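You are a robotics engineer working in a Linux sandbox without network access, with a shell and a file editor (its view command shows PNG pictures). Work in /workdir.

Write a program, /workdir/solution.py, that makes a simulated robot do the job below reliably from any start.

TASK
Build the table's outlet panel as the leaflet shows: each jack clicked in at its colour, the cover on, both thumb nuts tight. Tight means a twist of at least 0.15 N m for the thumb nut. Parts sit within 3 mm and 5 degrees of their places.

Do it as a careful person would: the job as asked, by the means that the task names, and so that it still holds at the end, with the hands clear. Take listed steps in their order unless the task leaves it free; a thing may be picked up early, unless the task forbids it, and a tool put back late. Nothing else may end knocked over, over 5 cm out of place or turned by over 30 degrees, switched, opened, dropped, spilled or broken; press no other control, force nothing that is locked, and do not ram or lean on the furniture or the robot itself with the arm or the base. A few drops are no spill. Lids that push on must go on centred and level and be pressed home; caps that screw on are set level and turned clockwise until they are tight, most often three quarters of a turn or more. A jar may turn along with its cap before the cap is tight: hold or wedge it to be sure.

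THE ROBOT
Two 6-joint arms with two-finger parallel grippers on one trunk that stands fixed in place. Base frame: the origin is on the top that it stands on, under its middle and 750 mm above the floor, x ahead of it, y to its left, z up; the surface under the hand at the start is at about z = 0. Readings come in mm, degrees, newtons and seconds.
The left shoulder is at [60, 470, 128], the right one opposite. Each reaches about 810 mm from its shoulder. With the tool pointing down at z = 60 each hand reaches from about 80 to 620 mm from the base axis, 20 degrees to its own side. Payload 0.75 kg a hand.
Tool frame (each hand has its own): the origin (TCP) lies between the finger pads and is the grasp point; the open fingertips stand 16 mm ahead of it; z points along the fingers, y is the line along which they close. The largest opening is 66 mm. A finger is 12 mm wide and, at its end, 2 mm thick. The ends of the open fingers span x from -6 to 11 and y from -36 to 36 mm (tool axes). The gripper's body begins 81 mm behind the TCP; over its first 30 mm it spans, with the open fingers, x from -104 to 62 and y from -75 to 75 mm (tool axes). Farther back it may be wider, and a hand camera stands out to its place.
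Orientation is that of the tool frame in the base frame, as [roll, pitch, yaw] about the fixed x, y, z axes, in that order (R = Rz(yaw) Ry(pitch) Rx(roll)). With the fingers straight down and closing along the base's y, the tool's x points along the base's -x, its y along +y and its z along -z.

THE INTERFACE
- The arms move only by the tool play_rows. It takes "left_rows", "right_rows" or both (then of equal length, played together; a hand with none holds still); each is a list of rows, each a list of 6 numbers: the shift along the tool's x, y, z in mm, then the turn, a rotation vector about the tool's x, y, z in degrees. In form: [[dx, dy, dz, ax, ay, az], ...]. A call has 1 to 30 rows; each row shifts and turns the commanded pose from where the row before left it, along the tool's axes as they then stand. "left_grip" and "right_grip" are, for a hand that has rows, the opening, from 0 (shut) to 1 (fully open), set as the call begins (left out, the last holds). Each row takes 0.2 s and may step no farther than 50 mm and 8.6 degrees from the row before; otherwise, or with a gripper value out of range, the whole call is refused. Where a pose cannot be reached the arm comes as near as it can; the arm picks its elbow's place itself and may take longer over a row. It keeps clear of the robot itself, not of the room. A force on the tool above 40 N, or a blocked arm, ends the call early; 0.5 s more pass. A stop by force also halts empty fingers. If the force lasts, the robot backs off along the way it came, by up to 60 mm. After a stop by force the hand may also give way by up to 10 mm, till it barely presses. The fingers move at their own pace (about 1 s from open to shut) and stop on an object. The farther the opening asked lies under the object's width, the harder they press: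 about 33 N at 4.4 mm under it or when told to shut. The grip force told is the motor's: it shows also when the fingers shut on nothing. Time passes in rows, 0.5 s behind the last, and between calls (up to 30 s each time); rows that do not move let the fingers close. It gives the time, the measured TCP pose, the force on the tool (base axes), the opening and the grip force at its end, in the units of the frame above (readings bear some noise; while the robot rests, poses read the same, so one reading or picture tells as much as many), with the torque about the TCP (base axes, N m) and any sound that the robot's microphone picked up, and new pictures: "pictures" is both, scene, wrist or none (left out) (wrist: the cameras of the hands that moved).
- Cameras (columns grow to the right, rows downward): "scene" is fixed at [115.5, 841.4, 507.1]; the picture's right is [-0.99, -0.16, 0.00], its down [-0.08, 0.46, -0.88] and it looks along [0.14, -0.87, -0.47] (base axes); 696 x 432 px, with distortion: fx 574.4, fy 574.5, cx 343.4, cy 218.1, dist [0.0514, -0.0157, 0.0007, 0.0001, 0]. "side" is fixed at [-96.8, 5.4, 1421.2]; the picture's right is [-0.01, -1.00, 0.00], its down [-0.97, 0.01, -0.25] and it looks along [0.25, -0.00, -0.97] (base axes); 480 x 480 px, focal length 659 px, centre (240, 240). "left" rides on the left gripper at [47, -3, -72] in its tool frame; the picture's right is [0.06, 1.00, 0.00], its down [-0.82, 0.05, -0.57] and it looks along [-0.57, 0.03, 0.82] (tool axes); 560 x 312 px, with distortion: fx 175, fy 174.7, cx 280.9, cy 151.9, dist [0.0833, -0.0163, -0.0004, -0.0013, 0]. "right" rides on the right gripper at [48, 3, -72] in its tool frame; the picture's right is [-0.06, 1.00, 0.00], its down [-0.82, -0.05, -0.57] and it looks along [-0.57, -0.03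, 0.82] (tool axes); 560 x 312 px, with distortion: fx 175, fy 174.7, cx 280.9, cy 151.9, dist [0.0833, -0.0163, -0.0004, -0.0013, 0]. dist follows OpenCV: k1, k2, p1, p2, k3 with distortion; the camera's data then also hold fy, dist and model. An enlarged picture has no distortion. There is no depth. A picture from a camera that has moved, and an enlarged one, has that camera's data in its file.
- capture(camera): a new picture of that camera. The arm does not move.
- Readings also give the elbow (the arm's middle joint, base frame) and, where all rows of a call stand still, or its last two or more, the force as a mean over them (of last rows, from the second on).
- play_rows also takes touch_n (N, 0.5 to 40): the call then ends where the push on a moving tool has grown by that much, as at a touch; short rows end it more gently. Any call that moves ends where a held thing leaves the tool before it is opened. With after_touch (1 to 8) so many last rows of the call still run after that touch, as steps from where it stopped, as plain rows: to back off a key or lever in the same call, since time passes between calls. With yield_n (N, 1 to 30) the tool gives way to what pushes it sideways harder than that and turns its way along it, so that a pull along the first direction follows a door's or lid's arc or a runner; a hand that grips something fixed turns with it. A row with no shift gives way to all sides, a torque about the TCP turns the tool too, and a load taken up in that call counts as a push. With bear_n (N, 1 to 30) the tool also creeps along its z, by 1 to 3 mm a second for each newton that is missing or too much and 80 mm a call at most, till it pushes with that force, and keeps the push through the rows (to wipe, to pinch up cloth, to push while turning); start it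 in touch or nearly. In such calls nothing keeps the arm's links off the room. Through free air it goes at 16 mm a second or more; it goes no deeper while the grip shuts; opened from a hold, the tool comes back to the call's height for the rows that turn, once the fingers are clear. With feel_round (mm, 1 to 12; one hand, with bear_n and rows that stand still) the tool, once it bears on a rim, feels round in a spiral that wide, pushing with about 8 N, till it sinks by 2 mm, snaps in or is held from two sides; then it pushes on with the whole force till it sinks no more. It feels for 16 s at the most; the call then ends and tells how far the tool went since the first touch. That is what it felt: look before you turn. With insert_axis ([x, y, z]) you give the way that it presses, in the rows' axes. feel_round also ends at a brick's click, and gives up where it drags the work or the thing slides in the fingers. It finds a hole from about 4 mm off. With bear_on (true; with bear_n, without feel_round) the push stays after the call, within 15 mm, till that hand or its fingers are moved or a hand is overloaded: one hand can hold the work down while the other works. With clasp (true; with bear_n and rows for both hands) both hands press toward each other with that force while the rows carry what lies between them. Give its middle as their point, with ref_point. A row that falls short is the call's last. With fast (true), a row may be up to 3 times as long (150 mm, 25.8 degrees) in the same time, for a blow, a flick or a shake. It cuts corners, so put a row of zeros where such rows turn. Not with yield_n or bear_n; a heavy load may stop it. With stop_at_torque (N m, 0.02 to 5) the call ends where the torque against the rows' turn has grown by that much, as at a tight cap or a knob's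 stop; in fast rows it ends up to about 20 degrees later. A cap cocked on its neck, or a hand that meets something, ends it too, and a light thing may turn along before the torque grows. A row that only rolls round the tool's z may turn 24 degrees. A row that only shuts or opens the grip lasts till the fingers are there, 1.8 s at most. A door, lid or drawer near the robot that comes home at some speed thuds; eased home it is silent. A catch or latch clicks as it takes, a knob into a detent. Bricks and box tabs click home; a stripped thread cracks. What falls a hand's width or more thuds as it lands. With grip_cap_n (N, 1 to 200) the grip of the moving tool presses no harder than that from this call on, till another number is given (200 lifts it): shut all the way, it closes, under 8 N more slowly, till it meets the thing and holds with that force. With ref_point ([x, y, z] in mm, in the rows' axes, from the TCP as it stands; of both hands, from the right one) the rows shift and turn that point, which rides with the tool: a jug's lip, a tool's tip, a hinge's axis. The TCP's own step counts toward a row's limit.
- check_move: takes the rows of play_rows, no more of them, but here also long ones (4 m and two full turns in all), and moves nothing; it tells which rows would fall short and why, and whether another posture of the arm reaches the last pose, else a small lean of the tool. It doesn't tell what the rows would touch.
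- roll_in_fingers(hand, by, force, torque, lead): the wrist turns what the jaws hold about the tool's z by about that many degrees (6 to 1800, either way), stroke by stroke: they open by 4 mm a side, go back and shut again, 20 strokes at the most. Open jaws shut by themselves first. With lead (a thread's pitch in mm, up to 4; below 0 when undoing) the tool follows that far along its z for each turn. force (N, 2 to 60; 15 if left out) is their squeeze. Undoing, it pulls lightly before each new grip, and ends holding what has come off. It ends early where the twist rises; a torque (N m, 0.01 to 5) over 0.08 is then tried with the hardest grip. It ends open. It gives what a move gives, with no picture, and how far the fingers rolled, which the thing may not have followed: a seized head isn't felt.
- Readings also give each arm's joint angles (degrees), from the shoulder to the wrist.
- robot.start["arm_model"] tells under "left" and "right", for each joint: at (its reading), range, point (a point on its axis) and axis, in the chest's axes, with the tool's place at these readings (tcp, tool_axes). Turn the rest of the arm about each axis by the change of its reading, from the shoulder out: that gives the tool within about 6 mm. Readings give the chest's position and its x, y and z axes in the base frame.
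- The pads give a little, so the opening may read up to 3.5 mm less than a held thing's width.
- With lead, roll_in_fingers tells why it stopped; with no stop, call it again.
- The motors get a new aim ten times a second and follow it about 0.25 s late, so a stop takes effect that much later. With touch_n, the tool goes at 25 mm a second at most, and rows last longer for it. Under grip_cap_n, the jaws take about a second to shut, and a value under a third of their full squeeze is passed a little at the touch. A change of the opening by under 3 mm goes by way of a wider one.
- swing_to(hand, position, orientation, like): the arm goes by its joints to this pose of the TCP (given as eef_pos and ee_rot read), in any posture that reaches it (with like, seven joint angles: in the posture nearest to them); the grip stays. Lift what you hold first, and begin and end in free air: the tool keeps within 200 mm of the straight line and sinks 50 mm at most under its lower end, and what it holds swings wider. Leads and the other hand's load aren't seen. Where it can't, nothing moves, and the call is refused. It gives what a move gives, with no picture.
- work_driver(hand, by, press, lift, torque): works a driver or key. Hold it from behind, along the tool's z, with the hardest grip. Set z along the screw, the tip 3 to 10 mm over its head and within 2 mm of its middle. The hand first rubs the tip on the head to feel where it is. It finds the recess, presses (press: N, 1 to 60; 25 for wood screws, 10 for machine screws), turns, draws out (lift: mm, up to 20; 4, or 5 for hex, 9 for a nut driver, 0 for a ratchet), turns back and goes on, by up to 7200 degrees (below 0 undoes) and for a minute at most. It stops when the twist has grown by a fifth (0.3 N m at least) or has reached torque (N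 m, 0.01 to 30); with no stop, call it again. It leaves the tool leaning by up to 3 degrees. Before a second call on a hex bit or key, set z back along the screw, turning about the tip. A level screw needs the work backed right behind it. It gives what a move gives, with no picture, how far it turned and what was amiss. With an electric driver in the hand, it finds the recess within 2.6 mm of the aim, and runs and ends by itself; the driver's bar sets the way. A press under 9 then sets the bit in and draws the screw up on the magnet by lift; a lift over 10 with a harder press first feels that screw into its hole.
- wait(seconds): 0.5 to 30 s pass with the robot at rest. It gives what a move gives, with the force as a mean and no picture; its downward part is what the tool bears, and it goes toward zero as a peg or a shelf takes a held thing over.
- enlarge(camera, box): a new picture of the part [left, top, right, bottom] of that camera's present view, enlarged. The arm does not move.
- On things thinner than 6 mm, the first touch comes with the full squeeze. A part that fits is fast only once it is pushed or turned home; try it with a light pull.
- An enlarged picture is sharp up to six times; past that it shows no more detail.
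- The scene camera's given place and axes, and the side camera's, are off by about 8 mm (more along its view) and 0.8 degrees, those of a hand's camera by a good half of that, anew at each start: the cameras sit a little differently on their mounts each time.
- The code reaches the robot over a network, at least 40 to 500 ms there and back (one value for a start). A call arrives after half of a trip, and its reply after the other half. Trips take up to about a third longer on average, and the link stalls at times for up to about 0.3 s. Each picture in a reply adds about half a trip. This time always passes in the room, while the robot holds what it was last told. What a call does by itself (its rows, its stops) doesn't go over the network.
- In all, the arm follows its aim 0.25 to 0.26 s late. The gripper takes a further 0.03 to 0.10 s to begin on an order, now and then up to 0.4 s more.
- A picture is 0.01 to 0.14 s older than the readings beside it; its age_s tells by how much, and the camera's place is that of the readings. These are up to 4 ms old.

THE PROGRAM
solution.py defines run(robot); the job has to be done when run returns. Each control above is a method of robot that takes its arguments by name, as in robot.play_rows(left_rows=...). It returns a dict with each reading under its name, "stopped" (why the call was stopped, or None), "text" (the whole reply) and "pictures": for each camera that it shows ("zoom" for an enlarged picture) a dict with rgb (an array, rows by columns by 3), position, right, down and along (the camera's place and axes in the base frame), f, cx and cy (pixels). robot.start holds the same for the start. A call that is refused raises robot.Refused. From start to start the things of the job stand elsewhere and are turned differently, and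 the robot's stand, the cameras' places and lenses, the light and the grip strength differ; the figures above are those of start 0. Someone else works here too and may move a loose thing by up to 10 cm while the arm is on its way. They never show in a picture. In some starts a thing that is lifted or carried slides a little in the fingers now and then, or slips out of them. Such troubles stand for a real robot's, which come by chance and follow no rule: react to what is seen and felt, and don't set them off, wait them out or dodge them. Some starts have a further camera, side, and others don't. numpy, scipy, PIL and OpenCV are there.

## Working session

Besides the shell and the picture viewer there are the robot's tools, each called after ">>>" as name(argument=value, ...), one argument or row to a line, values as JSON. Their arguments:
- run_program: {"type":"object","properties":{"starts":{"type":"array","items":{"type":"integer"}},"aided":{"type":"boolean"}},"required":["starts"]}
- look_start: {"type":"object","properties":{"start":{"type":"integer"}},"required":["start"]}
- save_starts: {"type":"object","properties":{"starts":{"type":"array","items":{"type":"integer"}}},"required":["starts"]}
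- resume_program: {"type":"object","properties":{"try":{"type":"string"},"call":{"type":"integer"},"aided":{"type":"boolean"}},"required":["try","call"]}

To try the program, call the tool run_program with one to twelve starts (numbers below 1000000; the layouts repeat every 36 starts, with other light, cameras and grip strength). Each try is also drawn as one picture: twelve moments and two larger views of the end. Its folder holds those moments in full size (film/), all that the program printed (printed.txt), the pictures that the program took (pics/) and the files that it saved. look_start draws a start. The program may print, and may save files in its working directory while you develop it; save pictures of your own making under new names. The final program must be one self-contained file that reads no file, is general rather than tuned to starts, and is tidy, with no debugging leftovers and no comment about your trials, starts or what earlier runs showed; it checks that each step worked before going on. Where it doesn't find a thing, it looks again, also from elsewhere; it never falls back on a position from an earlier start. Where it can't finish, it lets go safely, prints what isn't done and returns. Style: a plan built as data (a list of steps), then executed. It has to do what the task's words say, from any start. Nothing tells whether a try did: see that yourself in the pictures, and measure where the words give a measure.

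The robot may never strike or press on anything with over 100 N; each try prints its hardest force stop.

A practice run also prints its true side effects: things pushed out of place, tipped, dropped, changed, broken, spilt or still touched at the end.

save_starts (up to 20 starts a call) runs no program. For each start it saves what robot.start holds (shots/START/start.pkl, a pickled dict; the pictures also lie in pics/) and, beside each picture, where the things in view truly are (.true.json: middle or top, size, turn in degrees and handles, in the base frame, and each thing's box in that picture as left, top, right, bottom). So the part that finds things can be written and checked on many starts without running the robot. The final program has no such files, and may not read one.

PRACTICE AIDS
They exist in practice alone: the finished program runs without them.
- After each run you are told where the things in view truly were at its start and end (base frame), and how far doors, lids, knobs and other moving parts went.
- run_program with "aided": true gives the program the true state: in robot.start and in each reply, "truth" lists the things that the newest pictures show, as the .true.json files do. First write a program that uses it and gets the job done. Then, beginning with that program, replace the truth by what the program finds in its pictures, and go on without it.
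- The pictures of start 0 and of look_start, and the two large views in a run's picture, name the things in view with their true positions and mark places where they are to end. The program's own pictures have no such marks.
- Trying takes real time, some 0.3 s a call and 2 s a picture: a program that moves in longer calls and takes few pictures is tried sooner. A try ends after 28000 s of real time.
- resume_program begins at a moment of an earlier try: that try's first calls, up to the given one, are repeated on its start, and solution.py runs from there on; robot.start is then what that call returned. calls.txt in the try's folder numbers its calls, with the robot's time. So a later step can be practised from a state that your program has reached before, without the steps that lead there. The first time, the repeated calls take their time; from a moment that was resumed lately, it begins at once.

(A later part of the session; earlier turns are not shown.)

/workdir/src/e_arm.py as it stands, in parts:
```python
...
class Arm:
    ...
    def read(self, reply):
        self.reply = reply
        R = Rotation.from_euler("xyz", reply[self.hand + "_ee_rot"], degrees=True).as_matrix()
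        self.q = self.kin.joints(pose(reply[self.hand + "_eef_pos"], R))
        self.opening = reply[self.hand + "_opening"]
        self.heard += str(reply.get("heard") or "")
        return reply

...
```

```bash
cd /workdir && cat src/a_geom.py src/c_fit.py; cat dev/logger.py dev/ev.sh
```

```text
from collections import namedtuple
from functools import cached_property
from itertools import product

import cv2
import numpy as np
from scipy.ndimage import gaussian_filter1d, maximum_filter, minimum_filter
from scipy.optimize import least_squares
from scipy.spatial.transform import Rotation


# ---------------------------------------------------------------- poses (mm, degrees)

def pose(position=(0, 0, 0), rotation=None):
    T = np.eye(4)
    T[:3, 3] = position
    if rotation is not None:
        T[:3, :3] = rotation
    return T


def turn(vector):
    return cv2.Rodrigues(np.radians(np.asarray(vector, float)))[0]


def turn_of(R):
    return Rotation.from_matrix(R).as_rotvec(degrees=True)


def step(six):
    return pose(six[:3], turn(six[3:]))


def step_of(T):
    return np.r_[T[:3, 3], turn_of(T[:3, :3])]


def inv(T):
    return pose(-T[:3, :3].T @ T[:3, 3], T[:3, :3].T)


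def apply(T, points):
    return np.asarray(points, float) @ T[:3, :3].T + T[:3, 3]


def flat(x, y, z, yaw=0.0):
    return pose((x, y, z), turn((0, 0, yaw)))


def yaw_of(T):
    return np.degrees(np.arctan2(T[1, 0], T[0, 0]))


def lean_of(T):
    return np.degrees(np.arccos(np.clip(T[2, 2], -1, 1)))


def wrap(angle, period=360.0):
    return (angle + period / 2) % period - period / 2


def raised(T, height):
    return pose((0, 0, height)) @ T


def levelled(T):
    return flat(*T[:2, 3], 0, yaw_of(T))


def norm(v, axis=-1):
    return np.linalg.norm(v, axis=axis)


# ---------------------------------------------------------------- fitting shapes to a picture

def log_colour(rgb):
    return np.log(np.asarray(rgb, np.float32) + 12)


def white_balance(rgb):
    """The gains that give the picture's plain parts the table's tint."""
    some = np.float32(rgb[::6, ::6].reshape(-1, 3))
    plain = some[(np.ptp(log_colour(some), axis=1) < 0.5) & (some.mean(1) > 45)]
    gains = np.median(np.log(TABLE) - np.log(plain), 0) if len(plain) > 100 else np.zeros(3)
    return np.exp(gains - gains.mean())


def sample(image, pixels, how=cv2.INTER_LINEAR, border=cv2.BORDER_REPLICATE):
    grid = np.clip(pixels, -1e4, 1e4).astype(np.float32).reshape(len(pixels), -1, 2)
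    return cv2.remap(image, grid, None, how, borderMode=border).reshape(pixels.shape[:-1] + image.shape[2:])


class Pinhole:
    """A camera's pose, focal length and centre."""

    def __init__(self, camera, f, centre):
        self.camera, self.f, self.centre = camera, f, centre

    def pixels(self, points):
        p = apply(inv(self.camera), points)
        return self.centre + self.f * p[..., :2] / np.maximum(p[..., 2:], 1.0)

    def rays(self, pixels):
        d = np.concatenate([(pixels - self.centre) / self.f, np.ones(pixels.shape[:-1] + (1,))], -1)
        return d @ self.camera[:3, :3].T

    def on_plane(self, pixels, z):
        rays, eye = self.rays(np.asarray(pixels, float)), self.camera[:3, 3]
        return eye + rays * (z - eye[2]) / np.minimum(rays[..., 2:], -1e-3)

    def cast(self, bodies, pixels):
        """The depth and the colour that these bodies would show at these pixels."""
        rays = self.rays(pixels)
        depth, colour = np.full(len(rays), np.inf), np.tile(np.array(TABLE, float), (len(rays), 1))
        for shape, T in bodies:
            d, c = shape.cast(apply(inv(T), self.camera[:3, 3]), rays @ T[:3, :3], T[2, :3])
            colour[d < depth], depth = c[d < depth], np.minimum(d, depth)
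        return depth, colour


class View(Pinhole):
    """An undistorted picture, and the fingers that stand in it."""

    def __init__(self, picture, camera, fingers=()):
        super().__init__(camera, picture["f"], np.array([picture["cx"], picture["cy"]]) - 0.5)
        self.picture, self.rgb = picture, picture["rgb"]
        self.smooth = cv2.GaussianBlur(self.rgb * np.float32(picture["balance"]), (0, 0), 0.5)
        self.layers = [self.smooth]
        self.free = np.zeros(self.rgb.shape[:2], np.uint8)
        self.free[2:-2, 2:-2] = 1
        self.fingers, self.clear = list(fingers), self.free.copy()
        for shape, T in self.fingers:
            for corners in apply(T, shape.corners):
                cv2.fillConvexPoly(self.clear, cv2.convexHull(self.pixels(corners).astype(np.int32)), 0)
        self.clear = cv2.erode(self.clear, np.ones((5, 5), np.uint8))

    @cached_property
    def gain(self):
        """The factor that makes the picture's light like that of the table's colour."""
        some = self.smooth[self.clear > 0][::37]
        plain = some[np.ptp(log_colour(some), axis=1) < 0.35].mean(1)
        return float(np.mean(TABLE) / (np.percentile(plain, 65) if len(plain) > 100 else 100))

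    def colours(self, pixels):
        return sample(self.smooth, pixels) * self.gain

    def shows(self, pixels, held=False):
        return sample(self.free if held else self.clear, pixels, cv2.INTER_NEAREST, cv2.BORDER_CONSTANT) > 0

    def together_with(self, other):
        """A view with only the edges that both show at the same place: those of a thing in the fingers."""
        both = View(self.picture, self.camera, self.fingers)
        both.layers.append(other.smooth)
        return both


class Roughness(Pinhole):
    """How strong a view's edges are; NaN where it shows nothing."""

    def __init__(self, view):
        super().__init__(view.camera, view.f, view.centre)
        grey = cv2.GaussianBlur(log_colour(view.smooth).mean(2), (0, 0), 0.8)
        self.image = np.where(view.clear > 0, np.hypot(*np.gradient(grey)), np.float32(np.nan))

    def at(self, points):
        return sample(self.image, self.pixels(points))


class Edges:
    """Short stretches of a shape's visible edges, and how edge-like the picture is across each."""
    GRID = 0.5

    def __init__(self, view, shape, T, others, reach):
        points, tangents, run = shape.edges(apply(inv(T), view.camera[:3, 3]))
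        world = apply(T, points)
        uv = view.pixels(world)
        depth = (world - view.camera[:3, 3]) @ view.camera[:3, 2]
        held = len(view.layers) > 1
        keep = np.flatnonzero(view.shows(uv, held) & (depth > 20))
        self.count = 0
        if len(keep) < 8:
            return
        bodies = [(shape, T)] + list(others) + (view.fingers if held else [])
        keep = keep[view.cast(bodies, uv[keep])[0] > depth[keep] - 0.4]
        along = view.pixels(world[keep] + 0.1 * tangents[keep] @ T[:3, :3].T) - uv[keep]
        length = norm(along) * 10 * shape.spacing
        normal = along[:, ::-1] * (1, -1) / (norm(along)[:, None] + 1e-9)
        sides = [view.cast(bodies, uv[keep] + s * normal) for s in (-0.6, 0.6)]
        contrast = log_colour(sides[1][1]) - log_colour(sides[0][1])
        backdrop = np.isinf(sides[0][0]) | np.isinf(sides[1][0])
        real = ((norm(contrast) > 0.05) | backdrop) & (length > 0.3 * shape.spacing * view.f / depth[keep])
        if real.sum() < 8:
            return
        keep, length, normal, contrast, backdrop = (a[real] for a in (keep, length, normal, contrast, backdrop))
        key = run[keep] * 10000 + (np.cumsum(length) / 14).astype(int)
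        firsts = np.flatnonzero(np.diff(key, prepend=-1))
        members = np.diff(firsts, append=len(key))

        def mean(values):
            return np.add.reduceat(values, firsts) / members.reshape((-1,) + (1,) * (values.ndim - 1))

        self.offsets = np.arange(-np.ceil(reach) - 2, np.ceil(reach) + 2.01, self.GRID)
        across = uv[keep, None] + self.offsets[None, :, None] * normal[:, None]
        contrast, backdrop = mean(contrast), mean(backdrop * 1.0) > 0
        sure = norm(contrast) > np.where(backdrop, np.inf if held else 0.9, 0.5)
        self.strength = np.inf
        for layer in view.layers:
            profile = mean(sample(layer, across, cv2.INTER_CUBIC))
            level = gaussian_filter1d(profile, 8 / self.GRID, axis=1, mode="nearest") if reach > 2 else profile.mean(1)[:, None]
            slope = np.gradient(profile, self.GRID, axis=1) / (level + 12)
            signed = np.einsum("gkc,gc->gk", slope, contrast / (norm(contrast)[:, None] + 1e-9))
            strength = np.where(sure[:, None], np.maximum(signed, -0.15 * signed), 0.7 * norm(slope))
            self.strength = np.minimum(self.strength, strength)
        self.strength *= mean(view.shows(across, held) * 1.0) > 0.7
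        self.weight = np.minimum(mean(length) * members / 14, 1.0) * np.where(sure | (backdrop & held), 1.0, 0.5)
        self.pixels_per_mm = view.f / np.median(depth[keep])
        moves = [(view.pixels(apply(T @ step(0.01 * e), points[keep])) - uv[keep]) * 100 for e in np.eye(6)]
        self.jacobian = mean(np.stack([(m * normal).sum(1) for m in moves], 1))
        self.uv, self.normal, self.points = mean(uv[keep]), mean(normal), mean(points[keep])
        self.count = len(members)

    def search(self, mean, spread, rng):
        """The move of the shape, drawn from a prior, under which its edges lie best on the picture's."""
        good = self.strength / (self.strength + 0.06)
        good = np.maximum(good - 0.7 * gaussian_filter1d(good, 6 / self.GRID, axis=1), 0)
        rows, whiten = np.arange(self.count, dtype=np.float32), np.linalg.inv(spread)
        best, cloud = mean[None], mean + rng.standard_normal((1500, 6)) @ spread.T
        for blur in self.offsets[-1] * np.array([0.12, 0.08, 0.05, 0.03, 0.02, 0.01]):
            blur = max(blur, 0.4)
            smooth = gaussian_filter1d(good, blur / self.GRID, axis=1, output=np.float32)
            cloud = np.vstack([best, cloud])
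            at = np.float32(cloud / self.GRID) @ np.float32(self.jacobian.T) - np.float32(self.offsets[0] / self.GRID)
            value = cv2.remap(smooth, at, np.tile(rows, (len(at), 1)), cv2.INTER_NEAREST) @ self.weight / self.weight.sum()
            value -= 0.002 * (((cloud - mean) @ whiten.T) ** 2).sum(1)
            best = cloud[np.argsort(-value)[:25]]
            info = self.jacobian.T @ self.jacobian / self.count / (1.2 * blur) ** 2 * 6 + 2 * whiten.T @ whiten
            cloud = np.repeat(best, 40, 0) + rng.standard_normal((1000, 6)) @ np.linalg.inv(np.linalg.cholesky(info))
        return best[0]

    def peaks(self):
        """Where the nearest clear edge lies across each stretch, and how far it is to be trusted."""
        at = (self.strength * np.exp(-0.5 * (self.offsets / (0.5 * self.offsets[-1])) ** 2))[:, 2:-2].argmax(1) + 2
        rows = np.arange(self.count)
        at += np.argmax([self.strength[rows, at + k] for k in (-1, 0, 1)], 0) - 1
        a, b, c = (self.strength[rows, at + k] for k in (-1, 0, 1))
        shift = self.offsets[at] + self.GRID * np.clip(0.5 * (a - c) / np.minimum(a - 2 * b + c, -1e-9), -1, 1)
        return shift, (b >= a) * (b >= c) * b ** 2 / (b ** 2 + 0.035 ** 2)


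def spread_of(shift, angle, pivot=(0, 0, 0), axes=np.eye(3)):
    """The square root of a prior's covariance, for shifts along these axes of the part and turns about them."""
    turns = axes * np.array(angle)
    return np.block([[axes * np.array(shift), np.cross(pivot, np.radians(turns).T).T], [np.zeros((3, 3)), turns]])


def fit(view, shape, prior, spread, others=(), searches=2):
    """Returns the shape's pose in the view, the share of its edges that were found, and the pose's information."""
    T, rng, whiten = prior, np.random.default_rng(0), np.linalg.inv(spread)
    for k in range(searches):
        probe = Edges(view, shape, T, others, 1)
        if probe.count < 4:
            return prior, 0.0, np.zeros((6, 6))
        narrow = spread * 0.4 ** k
        reach = np.clip(2.5 * np.percentile(norm(probe.jacobian @ narrow), 80), 4, 60)
        T = T @ step(Edges(view, shape, T, others, reach).search(np.zeros(6), narrow, rng))
    for reach in (2, 1, 1):
        edges = Edges(view, shape, T, others, reach)
        if edges.count < 4:
            return prior, 0.0, np.zeros((6, 6))
        shift, trust = edges.peaks()
        J, move, drift = edges.jacobian, np.zeros(6), step_of(inv(prior) @ T)
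        for scale in (1.5, 1.0, 0.7, 0.7):
            w = edges.weight * trust / (1 + ((shift - J @ move) / scale) ** 2) ** 2 / 0.7 ** 2
            info = J.T @ (J * w[:, None])
            move = np.linalg.solve(info + whiten.T @ whiten, J.T @ (w * shift) - whiten.T @ whiten @ drift)
        T = T @ step(move)
    found = (edges.weight * trust * (abs(shift - J @ move) < max(1.1, 0.45 * edges.pixels_per_mm))).sum() / edges.weight.sum()
    return T, found, info


import pickle, time, traceback, json, glob, os
np.set_printoptions(suppress=True,linewidth=200,precision=1)
LOG=[]; NOTES=[]; PX=[None]
class Proxy:
    def __init__(s,r): s.r=r; s.start=r.start; s.Refused=r.Refused; s.n=0; s.t=0; PX[0]=s
    def __getattr__(s,name):
        f=getattr(s.r,name)
        def g(**k):
            r=f(**k); s.n+=1; s.t=r.get('time_s',s.t)
            LOG.append(('call',s.n,name,k,{**r,'pictures':{c:{a:b for a,b in p.items() if a!='rgb'} for c,p in (r.get('pictures') or {}).items()}}))
            snd=[(a,b) for a,b in r.items() if 'sound' in a or 'heard' in a or 'micro' in a]+[l for l in r.get('text','').split('\n') if 'click' in l or 'thud' in l or 'crack' in l]
            if r.get('stopped') or snd: note('reply',name,r.get('stopped'),snd)
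            return r
        return g
def note(*a):
    NOTES.append('%d %.0f '%(PX[0].n,PX[0].t)+' '.join(('%.1f'%x if isinstance(x,float) else str(x)) for x in a)); open('notes.txt','a').write(NOTES[-1]+'\n')
_fit=fit
def fit(view,shape,prior,spread,others=(),searches=2):
    r=_fit(view,shape,prior,spread,others,searches)
    nm=lambda sh:([n for n,s in SHAPES.items() if s is sh]+[None])[0]
    LOG.append(('fit',PX[0].n,nm(shape),view.camera,prior,r,spread,[(nm(s),T) for s,T in others],[(-2*s.corners[0,4:,1].max(),T) for s,T in view.fingers],searches)); return r
def save(): pickle.dump(LOG,open('log.pkl','wb'))
NAMES={'outlet chassis':'chassis','outlet cover':'cover','barrier':'barrier','end block':'end block','mains module':'mains','fuse module':'fuse','charger module':'charger','video module':'video','blank module':'blank'}
def start_no(): return int(os.getcwd().split('start')[-1].split('_')[0])
def truth(s):
    th={}
    for f in sorted(glob.glob(f'/workdir/shots/{s%36}/pics/*.true.json'),key=lambda f:'side' not in f):
        for t in json.load(open(f))['things']: th.setdefault((t['name'],tuple(t['centre'])),t)
    out=[]; car=['white carrier','black carrier']; jk=['red jack','yellow jack','blue jack']
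    for t in th.values():
        n=NAMES.get(t['name']) or (car.pop(0) if 'carrier' in t['name'] else jk.pop(0))
        out.append((n,flat(*t['centre'][:2],t['foot_top_z'][0],t['yaw']),t['tilt']))
    return out
def dump(b,tag):
    st=dict(n=PX[0].n,place=b.calibration.place,arms=[{k:v for k,v in a.__dict__.items() if k not in('robot','kin','reply','leaflet')} for a in b.arms],things=[(t.name,t.T,t.fitted) for t in b.things],chassis=b.chassis.T,busy=b.arms.index(b.busy) if b.busy else None)
    pickle.dump(st,open('state_%s.pkl'%tag,'wb')); note('state',tag)
def restore(b,path):
    st=pickle.load(open(path,'rb')); b.calibration.place=st['place']
    for a,d in zip(b.arms,st['arms']): a.__dict__.update(d)
    b.things=[]
    for n,T,f in st['things']: b.things.append(Thing(n,T)); b.things[-1].fitted=f
    b.chassis=Thing('chassis',st['chassis']); b.busy=None if st['busy'] is None else b.arms[st['busy']]
#!/bin/bash
# ev.sh run start from to
awk -v a=$3 -v b=$4 '$1>=a && $1<=b' /workdir/runs/$1_start$2/notes.txt | grep -E " (${5:-ROUTE|ENDS|TROUBLE|DROPPED|cand|state|GAVEUP}) " | sed 's/np.float32//g' | cut -c1-${6:-130}
```

```bash
cd /workdir && cat src/b_models.py
```

```text
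# ---------------------------------------------------------------- shapes of the parts
# A part's origin is the middle of its foot; x runs along the panel, y across it, z up.

WHITE, GREY, BLACK, DARK = (200, 200, 195), (150, 153, 155), (42, 44, 48), (10, 10, 10)
RED, YELLOW, BLUE, GREEN = (165, 48, 44), (185, 158, 42), (48, 85, 150), (42, 120, 58)
PURPLE, ORANGE, BRASS = (105, 60, 140), (170, 90, 35), (185, 150, 55)
STEEL, ALUMINIUM, SLATE, TABLE = (150, 152, 155), (185, 192, 200), (85, 90, 95), (125, 122, 115)


def shade(colour, factor):
    return tuple(factor * c for c in colour)


def box(size_x, size_y, z0, z1, colour, x=0.0, y=0.0, disc=False, top=None):
    """A box, an upright cylinder, or a taper whose top is given as (size_x, size_y, x, y)."""
    def ring(sx, sy, mx, my, z):
        return [(mx + i * sx / 2, my + j * sy / 2, z) for i, j in ((-1, -1), (1, -1), (1, 1), (-1, 1))]
    return ring(size_x, size_y, x, y, z0) + ring(*(top or (size_x, size_y, x, y)), z1), colour, disc


def patch(size_x, size_y, z, colour, x=0.0, y=0.0, disc=False):
    return box(size_x, size_y, z, z + 0.02, colour, x, y, disc)


class Shape:
    """Convex solids, with points along their edges."""

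    def __init__(self, solids, spacing=1.0):
        self.corners, self.colour, self.disc = (np.array([s[i] for s in solids]) for i in range(3))
        self.lo, self.hi = self.corners.min(1), self.corners.max(1)
        self.size = self.hi.max(0) - self.lo.min(0)
        self.main_colour = self.colour[(self.hi - self.lo).prod(1).argmax()]
        faces = self.corners[:, [(0, 1, 4), (1, 2, 5), (2, 3, 6), (3, 0, 7), (0, 2, 1), (4, 5, 6)]]
        self.normals = np.cross(faces[:, :, 1] - faces[:, :, 0], faces[:, :, 2] - faces[:, :, 0])
        self.normals /= norm(self.normals)[..., None]
        self.levels = (self.normals * faces[:, :, 0]).sum(-1)
        self.spacing = spacing
        runs = [run for k in range(len(solids)) for run in self._runs(k)]
        self.points, self.tangents = (np.concatenate([r[i] for r in runs]) for i in (0, 1))
        self.run = np.concatenate([np.full(len(r[0]), i) for i, r in enumerate(runs)])

    def _line(self, a, b):
        n = max(1, int(norm(b - a) / self.spacing + 0.37))
        return a + np.outer((np.arange(n) + 0.5) / n, b - a), np.tile((b - a) / norm(b - a), (n, 1))

    def _runs(self, k):
        corners, lo, hi = self.corners[k], self.lo[k], self.hi[k]
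        solid = hi[2] - lo[2] > 0.1
        for first in (4, 0) if solid else (4,):
            if self.disc[k]:
                for a in np.linspace(0, 2 * np.pi, 48, endpoint=False).reshape(16, 3):
                    c, s = np.cos(a), np.sin(a)
                    yield (corners[first:first + 4].mean(0) + np.c_[c, s, 0 * a] * (hi[0] - lo[0]) / 2,
                           np.c_[-s, c, 0 * a])
                continue
            for i in range(4):
                yield self._line(corners[first + i], corners[first + (i + 1) % 4])
                if first == 0:
                    yield self._line(corners[i], corners[i + 4])

    def edges(self, eye):
        """Edge points, their tangents and run numbers, with the cylinders' outlines seen from eye."""
        parts = [(self.points, self.tangents, self.run)]
        for k in np.flatnonzero(self.disc & (self.hi[:, 2] - self.lo[:, 2] > 3)):
            mid, r = (self.lo[k] + self.hi[k])[:2] / 2, (self.hi[k, 0] - self.lo[k, 0]) / 2
            away = eye[:2] - mid
            if norm(away) > 1.5 * r:
                for sign in (-1, 1):
                    a = np.arctan2(away[1], away[0]) + sign * np.arccos(r / norm(away))
                    foot = mid + r * np.array([np.cos(a), np.sin(a)])
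                    p, t = self._line(np.r_[foot, self.lo[k, 2]], np.r_[foot, self.hi[k, 2]])
                    parts.append((p, t, np.full(len(p), self.run[-1] + len(parts))))
        return (np.concatenate([p[i] for p in parts]) for i in range(3))

    def cast(self, eye, rays, up):
        """For each ray: how far it is to the first surface, and the colour expected there under light from above."""
        slope = (self.normals.transpose(1, 0, 2) @ rays.T).astype(np.float32) + 1e-9
        t = (self.levels - self.normals @ eye).T[..., None].astype(np.float32) / slope
        near, far = np.where(slope < 0, t, -np.inf), np.where(slope > 0, t, np.inf)
        for k in np.flatnonzero(self.disc):
            off = eye[:2] - (self.lo[k] + self.hi[k])[:2] / 2
            a, b = (rays[:, :2] ** 2).sum(1) + 1e-12, rays[:, :2] @ off
            root = b ** 2 - a * (off @ off - ((self.hi[k, 0] - self.lo[k, 0]) / 2) ** 2)
            half = np.sqrt(np.maximum(root, 0))
            near[:4, k], far[:4, k] = np.where(root > 0, (-b - half) / a, np.inf), (half - b) / a
        enter = near.max(0)
        enter[(enter > far.min(0)) | (enter < 0)] = np.inf
        first, each = enter.argmin(0), np.arange(len(rays))
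        lit = self.normals[first, near[:, first, each].argmax(0)] @ up > 0.95 * abs(up).max()
        return enter[first, each], self.colour[first] * np.where(lit, 1.0, 0.55)[:, None]


MODULE_TOP, SHOULDER, BAY_FLOOR, BAY_TOP, STUD_TOP = 36.5, 32.0, 8.0, 19.7, 54.0
FINGER_TIP, FINGER_X = 16.0, 3.5
STUD_X, PORT_X, PORT_Y, PORT_FLOOR, COVER_FOOT, COVER_TOP = 168.45, 11.0, 2.95, 19.0, 19.5, 42.8


def block(size_x, size_y, height, colour):
    """A box with a chamfered foot."""
    return [box(size_x - 2, size_y - 2, 0, 1, shade(colour, 0.6), top=(size_x, size_y, 0, 0)),
            box(size_x, size_y, 1, height, colour)]


def module(width, colour, *marks):
    return Shape(block(width, 42, SHOULDER, colour) + [box(width, 37.2, SHOULDER, MODULE_TOP, colour)]
                 + [patch(sx, sy, MODULE_TOP + 0.01 * k, *rest) for k, (sx, sy, *rest) in enumerate(marks)])


def carrier(colour, left, right):
    ports = [(16.2, 18.3, shade(colour, 0.45), x, PORT_Y) for x in (-PORT_X, PORT_X)]
    return module(45, colour, *ports, (16, 7, left, -PORT_X, -12.9), (16, 7, right, PORT_X, -12.9))


def jack(colour):
    return Shape(block(15, 17, 26, colour) + [patch(11.9, 8.3, 26, tuple(0.25 * np.array(colour) + (25, 22, 8)))], 0.7)


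def chassis():
    ribs = [box(1.4, 43.3, BAY_FLOOR, BAY_TOP, SLATE, x)
            for x in (-100.7, -53.15, -28.15, -3.18, 3.18, 28.15, 75.65, 123.15)]
    solids = [box(374.5, 91.6, 0, BAY_FLOOR + 0.4, shade(SLATE, 0.85))] + ribs
    for s, colour in ((-1, (190, 75, 70)), (1, (60, 120, 185))):
        solids += [box(374.6, 3.85, BAY_FLOOR, BAY_TOP, SLATE, 0, s * 23.575),
                   box(5.4, 43.3, BAY_FLOOR, BAY_TOP, SLATE, s * 150.1),
                   box(3.3, 43.3, BAY_FLOOR, BAY_TOP, SLATE, s * 185.65),
                   box(6, 6, BAY_FLOOR, STUD_TOP - 0.8, STEEL, s * STUD_X, disc=True),
                   patch(4.2, 4.2, STUD_TOP + 0.2, ALUMINIUM, s * STUD_X, disc=True),
                   patch(146.1, 12, BAY_FLOOR + 0.45, colour, s * 77.15, -35.93)]
    return Shape(solids, 2.0)


def cover():
    solids, top = [], COVER_TOP - COVER_FOOT
    for s in (-1, 1):
        solids += [box(374.4, 5.85, top - 3, top, ALUMINIUM, 0, s * 22.575),
                   box(374.4, 3.85, 0, top - 3, ALUMINIUM, 0, s * 23.575),
                   box(38.8, 39.3, top - 3, top, ALUMINIUM, s * 167.8),
                   box(3.3, 43.3, 0, top - 3, ALUMINIUM, s * 185.55),
                   patch(8.1, 8.1, top, shade(ALUMINIUM, 0.3), s * STUD_X, disc=True)]
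    return Shape(solids, 2.0)


def fingers(opening, whole=True):
    """The two fingers in the tool's frame: their tapered ends, and if whole their knuckles too."""
    solids = []
    for s in (-1, 1):
        solids.append(box(28.9, 13.3, -24, FINGER_TIP, DARK, FINGER_X, s * (opening / 2 + 8.85),
                          top=(10.2, 1.2, FINGER_X, s * (opening / 2 + 0.6))))
        if whole:
            solids.append(box(46, 20, -55, -24, DARK, FINGER_X, s * (opening / 2 + 13),
                              top=(32, 18, FINGER_X, s * (opening / 2 + 11))))
    shape = Shape(solids)
    ends = shape.points[:, 2] > -19.5
    shape.points, shape.tangents, shape.run = shape.points[ends], shape.tangents[ends], shape.run[ends]
    return shape


HOLDER = Shape([box(30, 54, 0, 9.45, TABLE)])
COUNTERSINK = Shape([patch(10.8, 10.8, 32, DARK, disc=True)], 0.7)
STUD = Shape([box(6, 6, COVER_TOP - 2, STUD_TOP - 0.8, STEEL, disc=True), patch(4.2, 4.2, STUD_TOP + 0.2, ALUMINIUM, disc=True)], 0.7)
SHAPES = {
    "chassis": chassis(),
    "cover": cover(),
    "mains": module(45, WHITE, (33.5, 33.5, shade(WHITE, 0.75), 0, 0, True)),
    "white carrier": carrier(WHITE, RED, YELLOW),
    "black carrier": carrier(BLACK, BLUE, GREEN),
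    "fuse": module(22.4, RED, (15, 15, shade(SLATE, 0.7), 0, 0, True)),
    "video": module(22.4, PURPLE, (6.3, 15.4, DARK)),
    "end block": Shape(block(29.8, 41.8, 32, BLACK) + [patch(9.2, 9.2, z, DARK, disc=True) for z in (-0.02, 32)]),
    "charger": module(22.4, BLACK, *[(13.5, 6.1, DARK, 0, y) for y in (-8.1, 8.1)],
                      *[(10.5, 2.2, GREY, 0, y) for y in (-8.1, 8.1)]),
    "barrier": Shape([box(4, 41.8, 0.4, 9.5, ORANGE), box(4, 41.8, 9.5, 31.2, ORANGE),
                      box(4, 41.8, 31.2, 32, ORANGE, top=(2.4, 40.2, 0, 0))]),
    "nut": Shape([box(14, 14, 0, 3.5, shade(BRASS, 0.8), disc=True), box(24.1, 24.1, 3.5, 14.5, BRASS, disc=True),
                  *[patch(7.4, 7.4, z, (30, 25, 15), disc=True) for z in (-0.02, 14.5)]]),
    "red jack": jack(RED),
    "yellow jack": jack(YELLOW),
    "blue jack": jack(BLUE),
    "green jack": jack(GREEN),
    "blank": module(22.4, GREY),
}
```

```bash
cd /workdir && for s in 17 12; do echo == $s; grep -E " (down end|state 1[2345]|ROUTE end|TROUBLE|SEATED end)" runs/027_start$s/notes.txt | cut -c1-170; done
```

```text
== 17
471 750 TROUBLE the white carrier is not where it was expected
701 1179 state 12
720 1196 ROUTE end block right -20 41.8 34 False [190.   0.] lean 0 0 
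739 1227 ROUTE end block right 0 41.8 2 True [ 395.  -182.2] lean 0 0 
770 1284 down end block [0. 0.] [-0.2  0.4  8.4  0.2  0.1 -0.3] [1.8, 2.5, 13.2] False
787 1309 down end block [ 0.2 -0.2] [-0.7  0.1  8.5  0.4  0.2 -0.2] [0.5, 2.2, 13.0] False
802 1335 down end block [ 0.4 -0.2] [-1.8  0.3 11.9  0.5  0.3 -0.1] [-0.5, -0.1, 14.7] False
819 1362 down end block [ 0.6 -0.2] [-2.1 -0.3  9.7  0.2  0.2 -0. ] [-0.2, 1.6, 13.8] False
836 1390 down end block [ 0.6 -0.2] [-0.2 -0.3  9.4  0.2  0.4  0.1] [-6.4, -3.1, 11.7] False
860 1430 down end block [0.8 0. ] [-2.5  0.   5.5  0.2  0.5 -0. ] [-2.4, 0.2, 17.3] False
884 1468 down end block [0.8 0. ] [-1.3 -0.4 18.   0.2  0.   0.4] [1.1, 3.1, 5.8] None
910 1510 down end block [0.8 0. ] [-0.8 -0.3 16.5 -0.1  0.  -0.1] [0.8, 2.6, 4.5] None
911 1513 TROUBLE the end block does not go in
930 1551 ROUTE end block right 0 41.8 1 True [ 394.7 -182.4] lean 0 0 
951 1586 down end block [0.  0.2] [-0.4  0.8  8.8  0.4 -0.  -0.2] [3.3, 2.1, 14.0] False
966 1608 down end block [0.2 0. ] [-0.4  0.   8.6 -0.1  0.1  0.1] [0.8, 1.0, 15.6] False
979 1629 down end block [0.6 0.2] [ 0.5  0.6  7.8  0.2  0.1 -0. ] [-0.4, 0.7, 11.2] False
992 1648 down end block [ 0.6 -0.2] [-0.  -0.1  8.6 -0.2  0.1 -0. ] [0.0, 0.9, 13.6] False
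1005 1669 down end block [1. 0.] [ 0.6  0.7  8.5  0.2  0.2 -0.2] [-0.2, 0.3, 13.2] False
1021 1693 down end block [ 1.  -0.2] [ 0.9  0.1 -1.   0.2  0.3 -0.1] [0.4, 0.5, 10.2] True
1025 1698 SEATED end block [ 0.8  0.3 -0.2  0.1  0.3  0.6]
1025 1698 state 13
1049 1717 ROUTE end block right -20 41.8 9 False [190.   0.] lean 0 0 
1071 1762 ROUTE end block left 0 41.8 2 True [383.1 154.9] lean 0 0 
1098 1810 down end block [0. 0.] [ 0.3  0.5  8.9  0.3 -0.2  0.6] [0.2, -0.7, 14.6] False
1115 1838 down end block [-0.2 -0.2] [ 0.8  0.3  8.6  0.3 -0.3  0.1] [1.0, -1.8, 12.7] False
1128 1860 down end block [-0.4 -0.2] [ 0.8 -0.1  8.3 -0.  -0.   0. ] [0.3, -1.3, 11.0] False
1143 1885 down end block [-0.6  0. ] [ 0.5 -0.2  8.3  0.2 -0.3 -0.1] [-1.4, 1.1, 10.9] False
1158 1912 down end block [-0.6  0. ] [-0.3  0.6  8.3  0.4  0.1 -0.3] [0.7, -2.4, 12.7] False
1177 1945 down end block [-0.8 -0.2] [ 0.5 -0.7  8.3  0.  -0.2  0.1] [1.0, -2.3, 14.7] False
1196 1978 down end block [-0.8 -0.2] [ 0.1 -0.7  8.5  0.2 -0.4 -0.4] [2.9, -3.5, 14.1] False
1215 2012 down end block [-0.8 -0.2] [ 0.2  0.7  8.1  0.2 -0.3  0. ] [-1.6, 0.2, 12.8] False
1216 2015 TROUBLE the end block does not go in
1236 2057 ROUTE end block left 0 41.8 2 True [380.1 153.7] lean 0 0 
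1261 2103 down end block [ 0.  -0.4] [ 0.5 -1.2 24.1  0.  -0.3  0.2] [0.7, -0.2, 4.3] None
1275 2126 down end block [ 0.  -0.4] [-0.3  0.2  0.3  0.2 -0.2  0.2] [1.3, -0.1, 10.9] True
1279 2130 SEATED end block [-0.   0.1  0.5 -0.  -0.2  0.1]
1279 2130 state 14
1309 2189 state 15
1316 2202 TROUBLE the fingers met something beside the nut
1330 2236 TROUBLE the fingers met something beside the nut
== 12
583 880 TROUBLE the black carrier is not where it was expected
779 1232 state 12
828 1253 ROUTE end block right 0 29.8 2 False [170.   0.] lean 0 0 
851 1289 ROUTE end block right 0 41.8 2 True [ 403.2 -230.2] lean 0 0 
875 1330 down end block [0. 0.] [-0.1 -0.  -0.1 -0.1 -0.  -0. ] [0.0, 0.1, 9.9] True
879 1335 SEATED end block [ 0.  -0.1  0.7  0.   0.3  0.1]
879 1335 state 13
887 1341 ROUTE end block right 0 29.8 2 False [170.   0.] lean 0 0 
911 1388 ROUTE end block left 0 41.8 2 True [404.6 106.4] lean 0 0 
931 1421 down end block [0. 0.] [-0.4  1.2 33.2  0.5 -0.3 -0.2] [-2.5, 4.4, 26.9] None
948 1445 down end block [0. 0.] [-0.2  0.9  8.4  0.1 -0.1  0.2] [3.9, -4.2, 13.0] False
961 1464 down end block [ 0.  -0.2] [ 0.8  0.4  8.5  0.2 -0.   0. ] [2.0, -3.9, 14.4] False
982 1492 down end block [-0.2 -0.2] [-1.1  0.9  8.8  0.  -0.1  0.5] [-0.2, -0.5, 14.8] False
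996 1511 down end block [-0.2 -0.2] [ 0.5  1.2 33.1  0.6 -0.4  0.1] [-1.4, 3.3, 23.9] None
1013 1537 down end block [-0.2 -0.2] [-1.3  0.5  9.   0.4 -0.1 -0. ] [5.5, -4.0, 14.1] False
1028 1557 down end block [ 0.  -0.2] [ 0.4  0.   8.1 -0.  -0.1  0.1] [0.4, -1.1, 10.8] False
1042 1577 down end block [-0.4 -0.2] [-0.4  0.1 -0.1  0.1 -0.2 -0. ] [1.9, -0.6, 7.3] True
1046 1582 SEATED end block [-0.3  0.   0.2  0.  -0.1 -0.2]
1046 1582 state 14
1111 1690 state 15
```

```bash
cd /workdir && cat > dev/t104.py <<'E'
import glob,re,sys,numpy as np
np.set_printoptions(suppress=True,precision=1,linewidth=200)
name=sys.argv[1]
def vec(s): return [np.array(x.split(),float) for x in re.findall(r'\[([-\d\. e]+)\]',s)]
for f in sorted(glob.glob('runs/02[017]_start*/notes.txt')):
    L=open(f).read().split('\n'); miss=None; out=[]; ch=None
    for l in L:
        if '  miss' in l: miss=vec(l)[0]
        if '  hold' in l: h=l.split()[3]
        if ' down '+name in l:
            v=vec(l); out.append('   pre %s  at %s hold %s %s'%(miss+np.r_[v[0],0,0,0,0],v[1][:3],h,l.split()[-1]))
        if 'SEATED '+name in l:
            print(f.split('/')[1],l.split(' ',2)[2]); print('\n'.join(out)); out=[]
E
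python3 dev/t104.py "end block" | head -150
```

```text
020_start0 SEATED end block [-0.2  0.4  0.6 -0.   0.3 -0. ]
   pre [-0.9 -0.5 17.6 -0.1  0.2  0. ]  at [-1.2  1.5  9.6] hold 0.66 False
   pre [ 0.   0.7 17.4 -0.2  0.3 -0.2]  at [-0.2  1.  10. ] hold 0.84 False
   pre [-0.1  0.3 17.   0.2  0.2 -0.2]  at [0.  0.4 9.5] hold 0.84 False
   pre [-0.6  0.4 16.4 -0.1 -0.6  0.1]  at [-0.7  0.6  0.7] hold 0.79 True
020_start0 SEATED end block [ 0.3  0.3  0.3  0.  -0.1  0. ]
   pre [ 0.2  0.5 17.   0.1 -0.1 -0.2]  at [-0.1  0.3  9. ] hold 0.92 False
   pre [ 1.   0.6 16.4  0.4 -0.2  0. ]  at [ 0.1  0.5 -0.3] hold 0.93 True
020_start1 SEATED end block [ 1.3  0.2  0.4 -0.   0.4 -0.1]
   pre [-0.6 -0.6 18.2 -0.2  0.   0.1]  at [-0.4  0.4 -0.4] hold 0.80 True
020_start1 SEATED end block [-0.   0.4  0.9 -0.  -0.1  0.2]
   pre [ 0.  -1.  17.7 -0.1  0.3  0. ]  at [0.8 0.4 0.7] hold 0.93 True
020_start2 SEATED end block [-0.6 -0.3 -0.9  0.1 -0.  -0.2]
   pre [-0.3 -0.5 17.   0.2  0.   0. ]  at [-0.8  0.1  1.3] hold 0.85 True
020_start2 SEATED end block [ 0.3  0.5  0.5 -0.  -0.2 -0.2]
   pre [ 0.4  0.2 17.7  0.  -0.1 -0.2]  at [0.1 0.2 8.9] hold 0.94 False
   pre [ 0.3 -0.6 17.1 -0.1 -0.2  0.3]  at [0.1 0.4 9. ] hold 0.93 False
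   pre [-0.8  0.1 16.6  0.2  0.2  0. ]  at [-0.   0.5  9. ] hold 0.86 False
   pre [-1.  -0.4 17.3  0.2 -0.1  0.4]  at [-1.   0.1  0.6] hold 0.96 True
020_start3 SEATED end block [-0.6  0.5  0.9  0.   0.3  0.2]
   pre [-0.4 -0.1 18.  -0.2 -0.6  0. ]  at [-0.4  0.4  0.8] hold 0.61 True
020_start3 SEATED end block [ 0.6  0.3  0.8  0.  -0.1  0.1]
   pre [ 0.4 -0.4 17.1 -0.1  0.2 -0.4]  at [ 0.  -0.4  1. ] hold 0.84 True
020_start4 SEATED end block [-0.5  0.   0.4 -0.   0.2 -0.3]
   pre [ 0.3 -0.4 17.   0.   0.2 -0.1]  at [-0.2  1.3  9.8] hold 0.93 False
   pre [-0.1 -0.6 16.7  0.  -0.1  0.3]  at [-0.6  0.8  8.6] hold 0.94 False
   pre [-0.2 -0.5 15.5 -0.4 -0.1  0.1]  at [-1.3  0.6  0.9] hold 0.95 True
020_start4 SEATED end block [-0.3  0.3  0.8 -0.1 -0.   0. ]
   pre [-0.3  0.5 16.8  0.1  0.1  0. ]  at [ 0.1 -0.   1. ] hold 0.73 True
020_start5 SEATED end block [ 0.2  0.5  0.5 -0.   0.3  0.2]
   pre [ 0.2  0.2 16.9  0.   0.3 -0.1]  at [0.  1.  9.4] hold 0.87 False
   pre [-0.1 -0.5 17.1 -0.1  0.   0. ]  at [-0.9  0.4  0.3] hold 0.86 True
020_start5 SEATED end block [0.5 0.4 0.5 0.  0.  0.2]
   pre [ 0.2 -0.7 17.2 -0.2 -0.2 -0.1]  at [0.6 1.2 9. ] hold 0.82 False
   pre [-0.2  0.3 17.1  0.   0.  -0.2]  at [0.4 0.3 0.1] hold 0.80 True
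021_start7 SEATED end block [ 0.1  0.3  0.5 -0.   0.1 -0.1]
   pre [ 0.5  0.6 17.1  0.2  0.2 -0.3]  at [-0.8  1.   9.1] hold 0.89 False
   pre [-0.1 -0.6 17.2 -0.1  0.   0. ]  at [-0.5  0.   0.7] hold 0.90 True
021_start7 SEATED end block [0.  0.1 0.2 0.  0.1 0.1]
   pre [ 0.2  0.  16.3 -0.1 -0.1  0.2]  at [1.3 0.2 8.8] hold 0.90 False
   pre [-0.4  0.2 16.6  0.2  0.   0.1]  at [0.4 0.5 9.3] hold 0.95 False
   pre [-0.2 -0.5 16.6  0.1  0.1 -0.3]  at [ 0.7 -0.3  0.6] hold 0.94 True
021_start8 SEATED end block [-0.4  0.1 -0.9 -0.   0.3  0.1]
   pre [-0.4  0.2 17.7  0.  -0.1 -0.3]  at [-0.5  0.7  0. ] hold 0.96 True
021_start8 SEATED end block [ 0.7  0.3 -0.4  0.1  0.  -0.2]
   pre [ 0.3  0.1 17.3  0.  -0.2 -0.1]  at [-0.   1.2  9. ] hold 0.90 False
   pre [-0.3 -0.1 18.4  0.1 -0.1 -0.1]  at [0.2 0.6 0.4] hold 0.90 True
027_start10 SEATED end block [ 0.5 -0.4  0.7  0.   0.3 -0.1]
   pre [ 0.3 -0.1 16.3  0.2  0.2  0. ]  at [-0.6  0.4  8.9] hold 0.76 False
   pre [ 1.2 -0.8 17.6 -0.1  0.1  0. ]  at [0.3 0.2 1.9] hold 0.75 True
027_start10 SEATED end block [ 0.6  0.3  0.2  0.   0.  -0.3]
   pre [ 0.3  0.4 17.4 -0.1  0.3 -0.1]  at [0.5 0.5 0.5] hold 0.82 True
027_start12 SEATED end block [ 0.  -0.1  0.7  0.   0.3  0.1]
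   pre [-0.3  0.  17.2  0.3  0.2  0.1]  at [-0.1 -0.  -0.1] hold 0.84 True
027_start12 SEATED end block [-0.3  0.   0.2  0.  -0.1 -0.2]
   pre [ 0.  -0.1 52.  -0.5 -0.1  0.2]  at [-0.4  1.2 33.2] hold 0.92 None
   pre [ 0.3  0.7 17.4 -0.1  0.1  0.1]  at [-0.2  0.9  8.4] hold 0.93 False
   pre [ 0.1  0.2 17.2  0.   0.2  0. ]  at [0.8 0.4 8.5] hold 0.94 False
   pre [-0.7 -0.6 16.7  0.1  0.  -0.1]  at [-1.1  0.9  8.8] hold 0.93 False
   pre [ 0.5 -0.8 52.   0.1 -0.1 -0.1]  at [ 0.5  1.2 33.1] hold 0.93 None
   pre [-0.1 -0.1 16.2 -0.1 -0.1  0. ]  at [-1.3  0.5  9. ] hold 0.91 False
   pre [ 0.4 -0.5 15.  -0.2  0.  -0.2]  at [0.4 0.  8.1] hold 0.96 False
   pre [-0.5 -0.2 17.5  0.1 -0.2  0. ]  at [-0.4  0.1 -0.1] hold 0.94 True
027_start16 SEATED end block [-0.2  0.3 -0.1 -0.1  0.3  0.2]
   pre [ 0.1  0.4 18.   0.  -0.1 -0.1]  at [-0.3  1.4  8.2] hold 0.89 False
   pre [ 0.5 -1.  17.9 -0.2 -0.2 -0.2]  at [-0.3  0.2 -0.6] hold 0.92 True
027_start16 SEATED end block [ 0.2  0.3  0.2 -0.  -0.1 -0.3]
   pre [ 0.4 -0.5 18.6  0.2  0.5 -0.3]  at [0.9 0.8 9.6] hold 0.92 False
   pre [-0.5 -0.7 17.1 -0.1 -0.1  0.1]  at [-0.2  1.5  9.3] hold 0.94 False
   pre [ 0.6 -0.3 16.7 -0.3 -0.4 -0.1]  at [-0.4  1.3  9.1] hold 0.96 False
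   pre [-0.6 -0.2 18.2  0.1  0.1  0.1]  at [0.  0.3 0.1] hold 0.95 True
027_start17 SEATED end block [ 0.8  0.3 -0.2  0.1  0.3  0.6]
   pre [-0.1  0.1 17.8  0.  -0.2  0.2]  at [-0.2  0.4  8.4] hold 0.94 False
   pre [ 0.2 -0.9 16.5  0.1  0.   0.1]  at [-0.7  0.1  8.5] hold 0.93 False
   pre [-0.3  0.1 17.   0.1  0.1 -0.1]  at [-1.8  0.3 11.9] hold 0.41 False
   pre [-0.2 -0.9 17.7 -0.1  0.   0.1]  at [-2.1 -0.3  9.7] hold 0.36 False
   pre [ 0.  -0.1 18.8  0.2  0.3  0.1]  at [-0.2 -0.3  9.4] hold 0.92 False
   pre [-0.3 -1.1 17.7  0.2  0.   0.2]  at [-2.5  0.   5.5] hold 0.95 False
   pre [-1.3 -0.4 18.   0.2  0.   0.4]  at [-1.3 -0.4 18. ] hold 0.84 None
   pre [-0.8 -0.3 16.5 -0.1  0.  -0.1]  at [-0.8 -0.3 16.5] hold 0.39 None
   pre [-0.3 -0.1 17.1 -0.6  0.3  0. ]  at [-0.4  0.8  8.8] hold 0.85 False
   pre [ 0.1  0.3 17.8  0.2 -0.2 -0.1]  at [-0.4  0.   8.6] hold 0.84 False
   pre [ 1.2  0.3 15.3  0.2 -0.2  0.2]  at [0.5 0.6 7.8] hold 0.84 False
   pre [ 0.  -0.5 16.5 -0.3  0.  -0.1]  at [-0.  -0.1  8.6] hold 0.84 False
   pre [ 0.6 -0.7 16.7  0.   0.  -0.1]  at [0.6 0.7 8.5] hold 0.82 False
   pre [ 1.  -0.4 18.2  0.1 -0.1  0.1]  at [ 0.9  0.1 -1. ] hold 0.82 True
027_start17 SEATED end block [-0.   0.1  0.5 -0.  -0.2  0.1]
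   pre [-0.6  0.3 17.6  0.1  0.  -0.1]  at [0.3 0.5 8.9] hold 0.86 False
   pre [ 0.5 -0.3 16.7  0.  -0.2  0.1]  at [0.8 0.3 8.6] hold 0.88 False
   pre [ 0.  -0.6 15.2  0.2 -0.3  0.2]  at [ 0.8 -0.1  8.3] hold 0.82 False
   pre [ 0.  -0.1 17.4  0.  -0.2  0.2]  at [ 0.5 -0.2  8.3] hold 0.82 False
   pre [-0.1 -0.7 16.  -0.2  0.2 -0.1]  at [-0.3  0.6  8.3] hold 0.82 False
   pre [-0.1 -0.2 16.3  0.   0.2 -0.1]  at [ 0.5 -0.7  8.3] hold 0.81 False
   pre [ 0.  -1.  16.7  0.  -0.2 -0.1]  at [ 0.1 -0.7  8.5] hold 0.79 False
   pre [ 0.  -1.  15.9  0.  -0.1 -0.2]  at [0.2 0.7 8.1] hold 0.79 False
   pre [ 1.4 -0.1 22.5  0.7 -0.3 -0.2]  at [ 0.5 -1.2 24.1] hold 0.84 None
   pre [ 0.4 -0.1 16.7  0.   0.2 -0.1]  at [-0.3  0.2  0.3] hold 0.91 True
027_start6 SEATED end block [0.  0.4 0.6 0.  0.4 0. ]
   pre [ 0.2 -0.5 18.1  0.2  0.  -0.1]  at [-0.8  0.8 10.7] hold 0.94 False
   pre [-0.2  0.1 17.6  0.8  0.3 -0.1]  at [-0.1  0.6  2. ] hold 0.90 True
027_start6 SEATED end block [ 0.1  0.4  0.5  0.  -0.   0.1]
   pre [-0.1 -0.2 17.2  0.1  0.   0. ]  at [0.8 0.9 0.2] hold 0.86 True
027_start9 SEATED end block [-0.1 -0.1 -0.  -0.1  0.  -0.2]
   pre [-0.6 -0.4 16.8 -0.1  0.1  0.1]  at [-0.8  0.1 -0.9] hold 0.90 True
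027_start9 SEATED end block [ 0.3 -0.2  0.   0.  -0.  -0.2]
   pre [-0.3  0.2 17.9  0.3 -0.1 -0.2]  at [ 0.1 -0.4  0.1] hold 0.83 True
```

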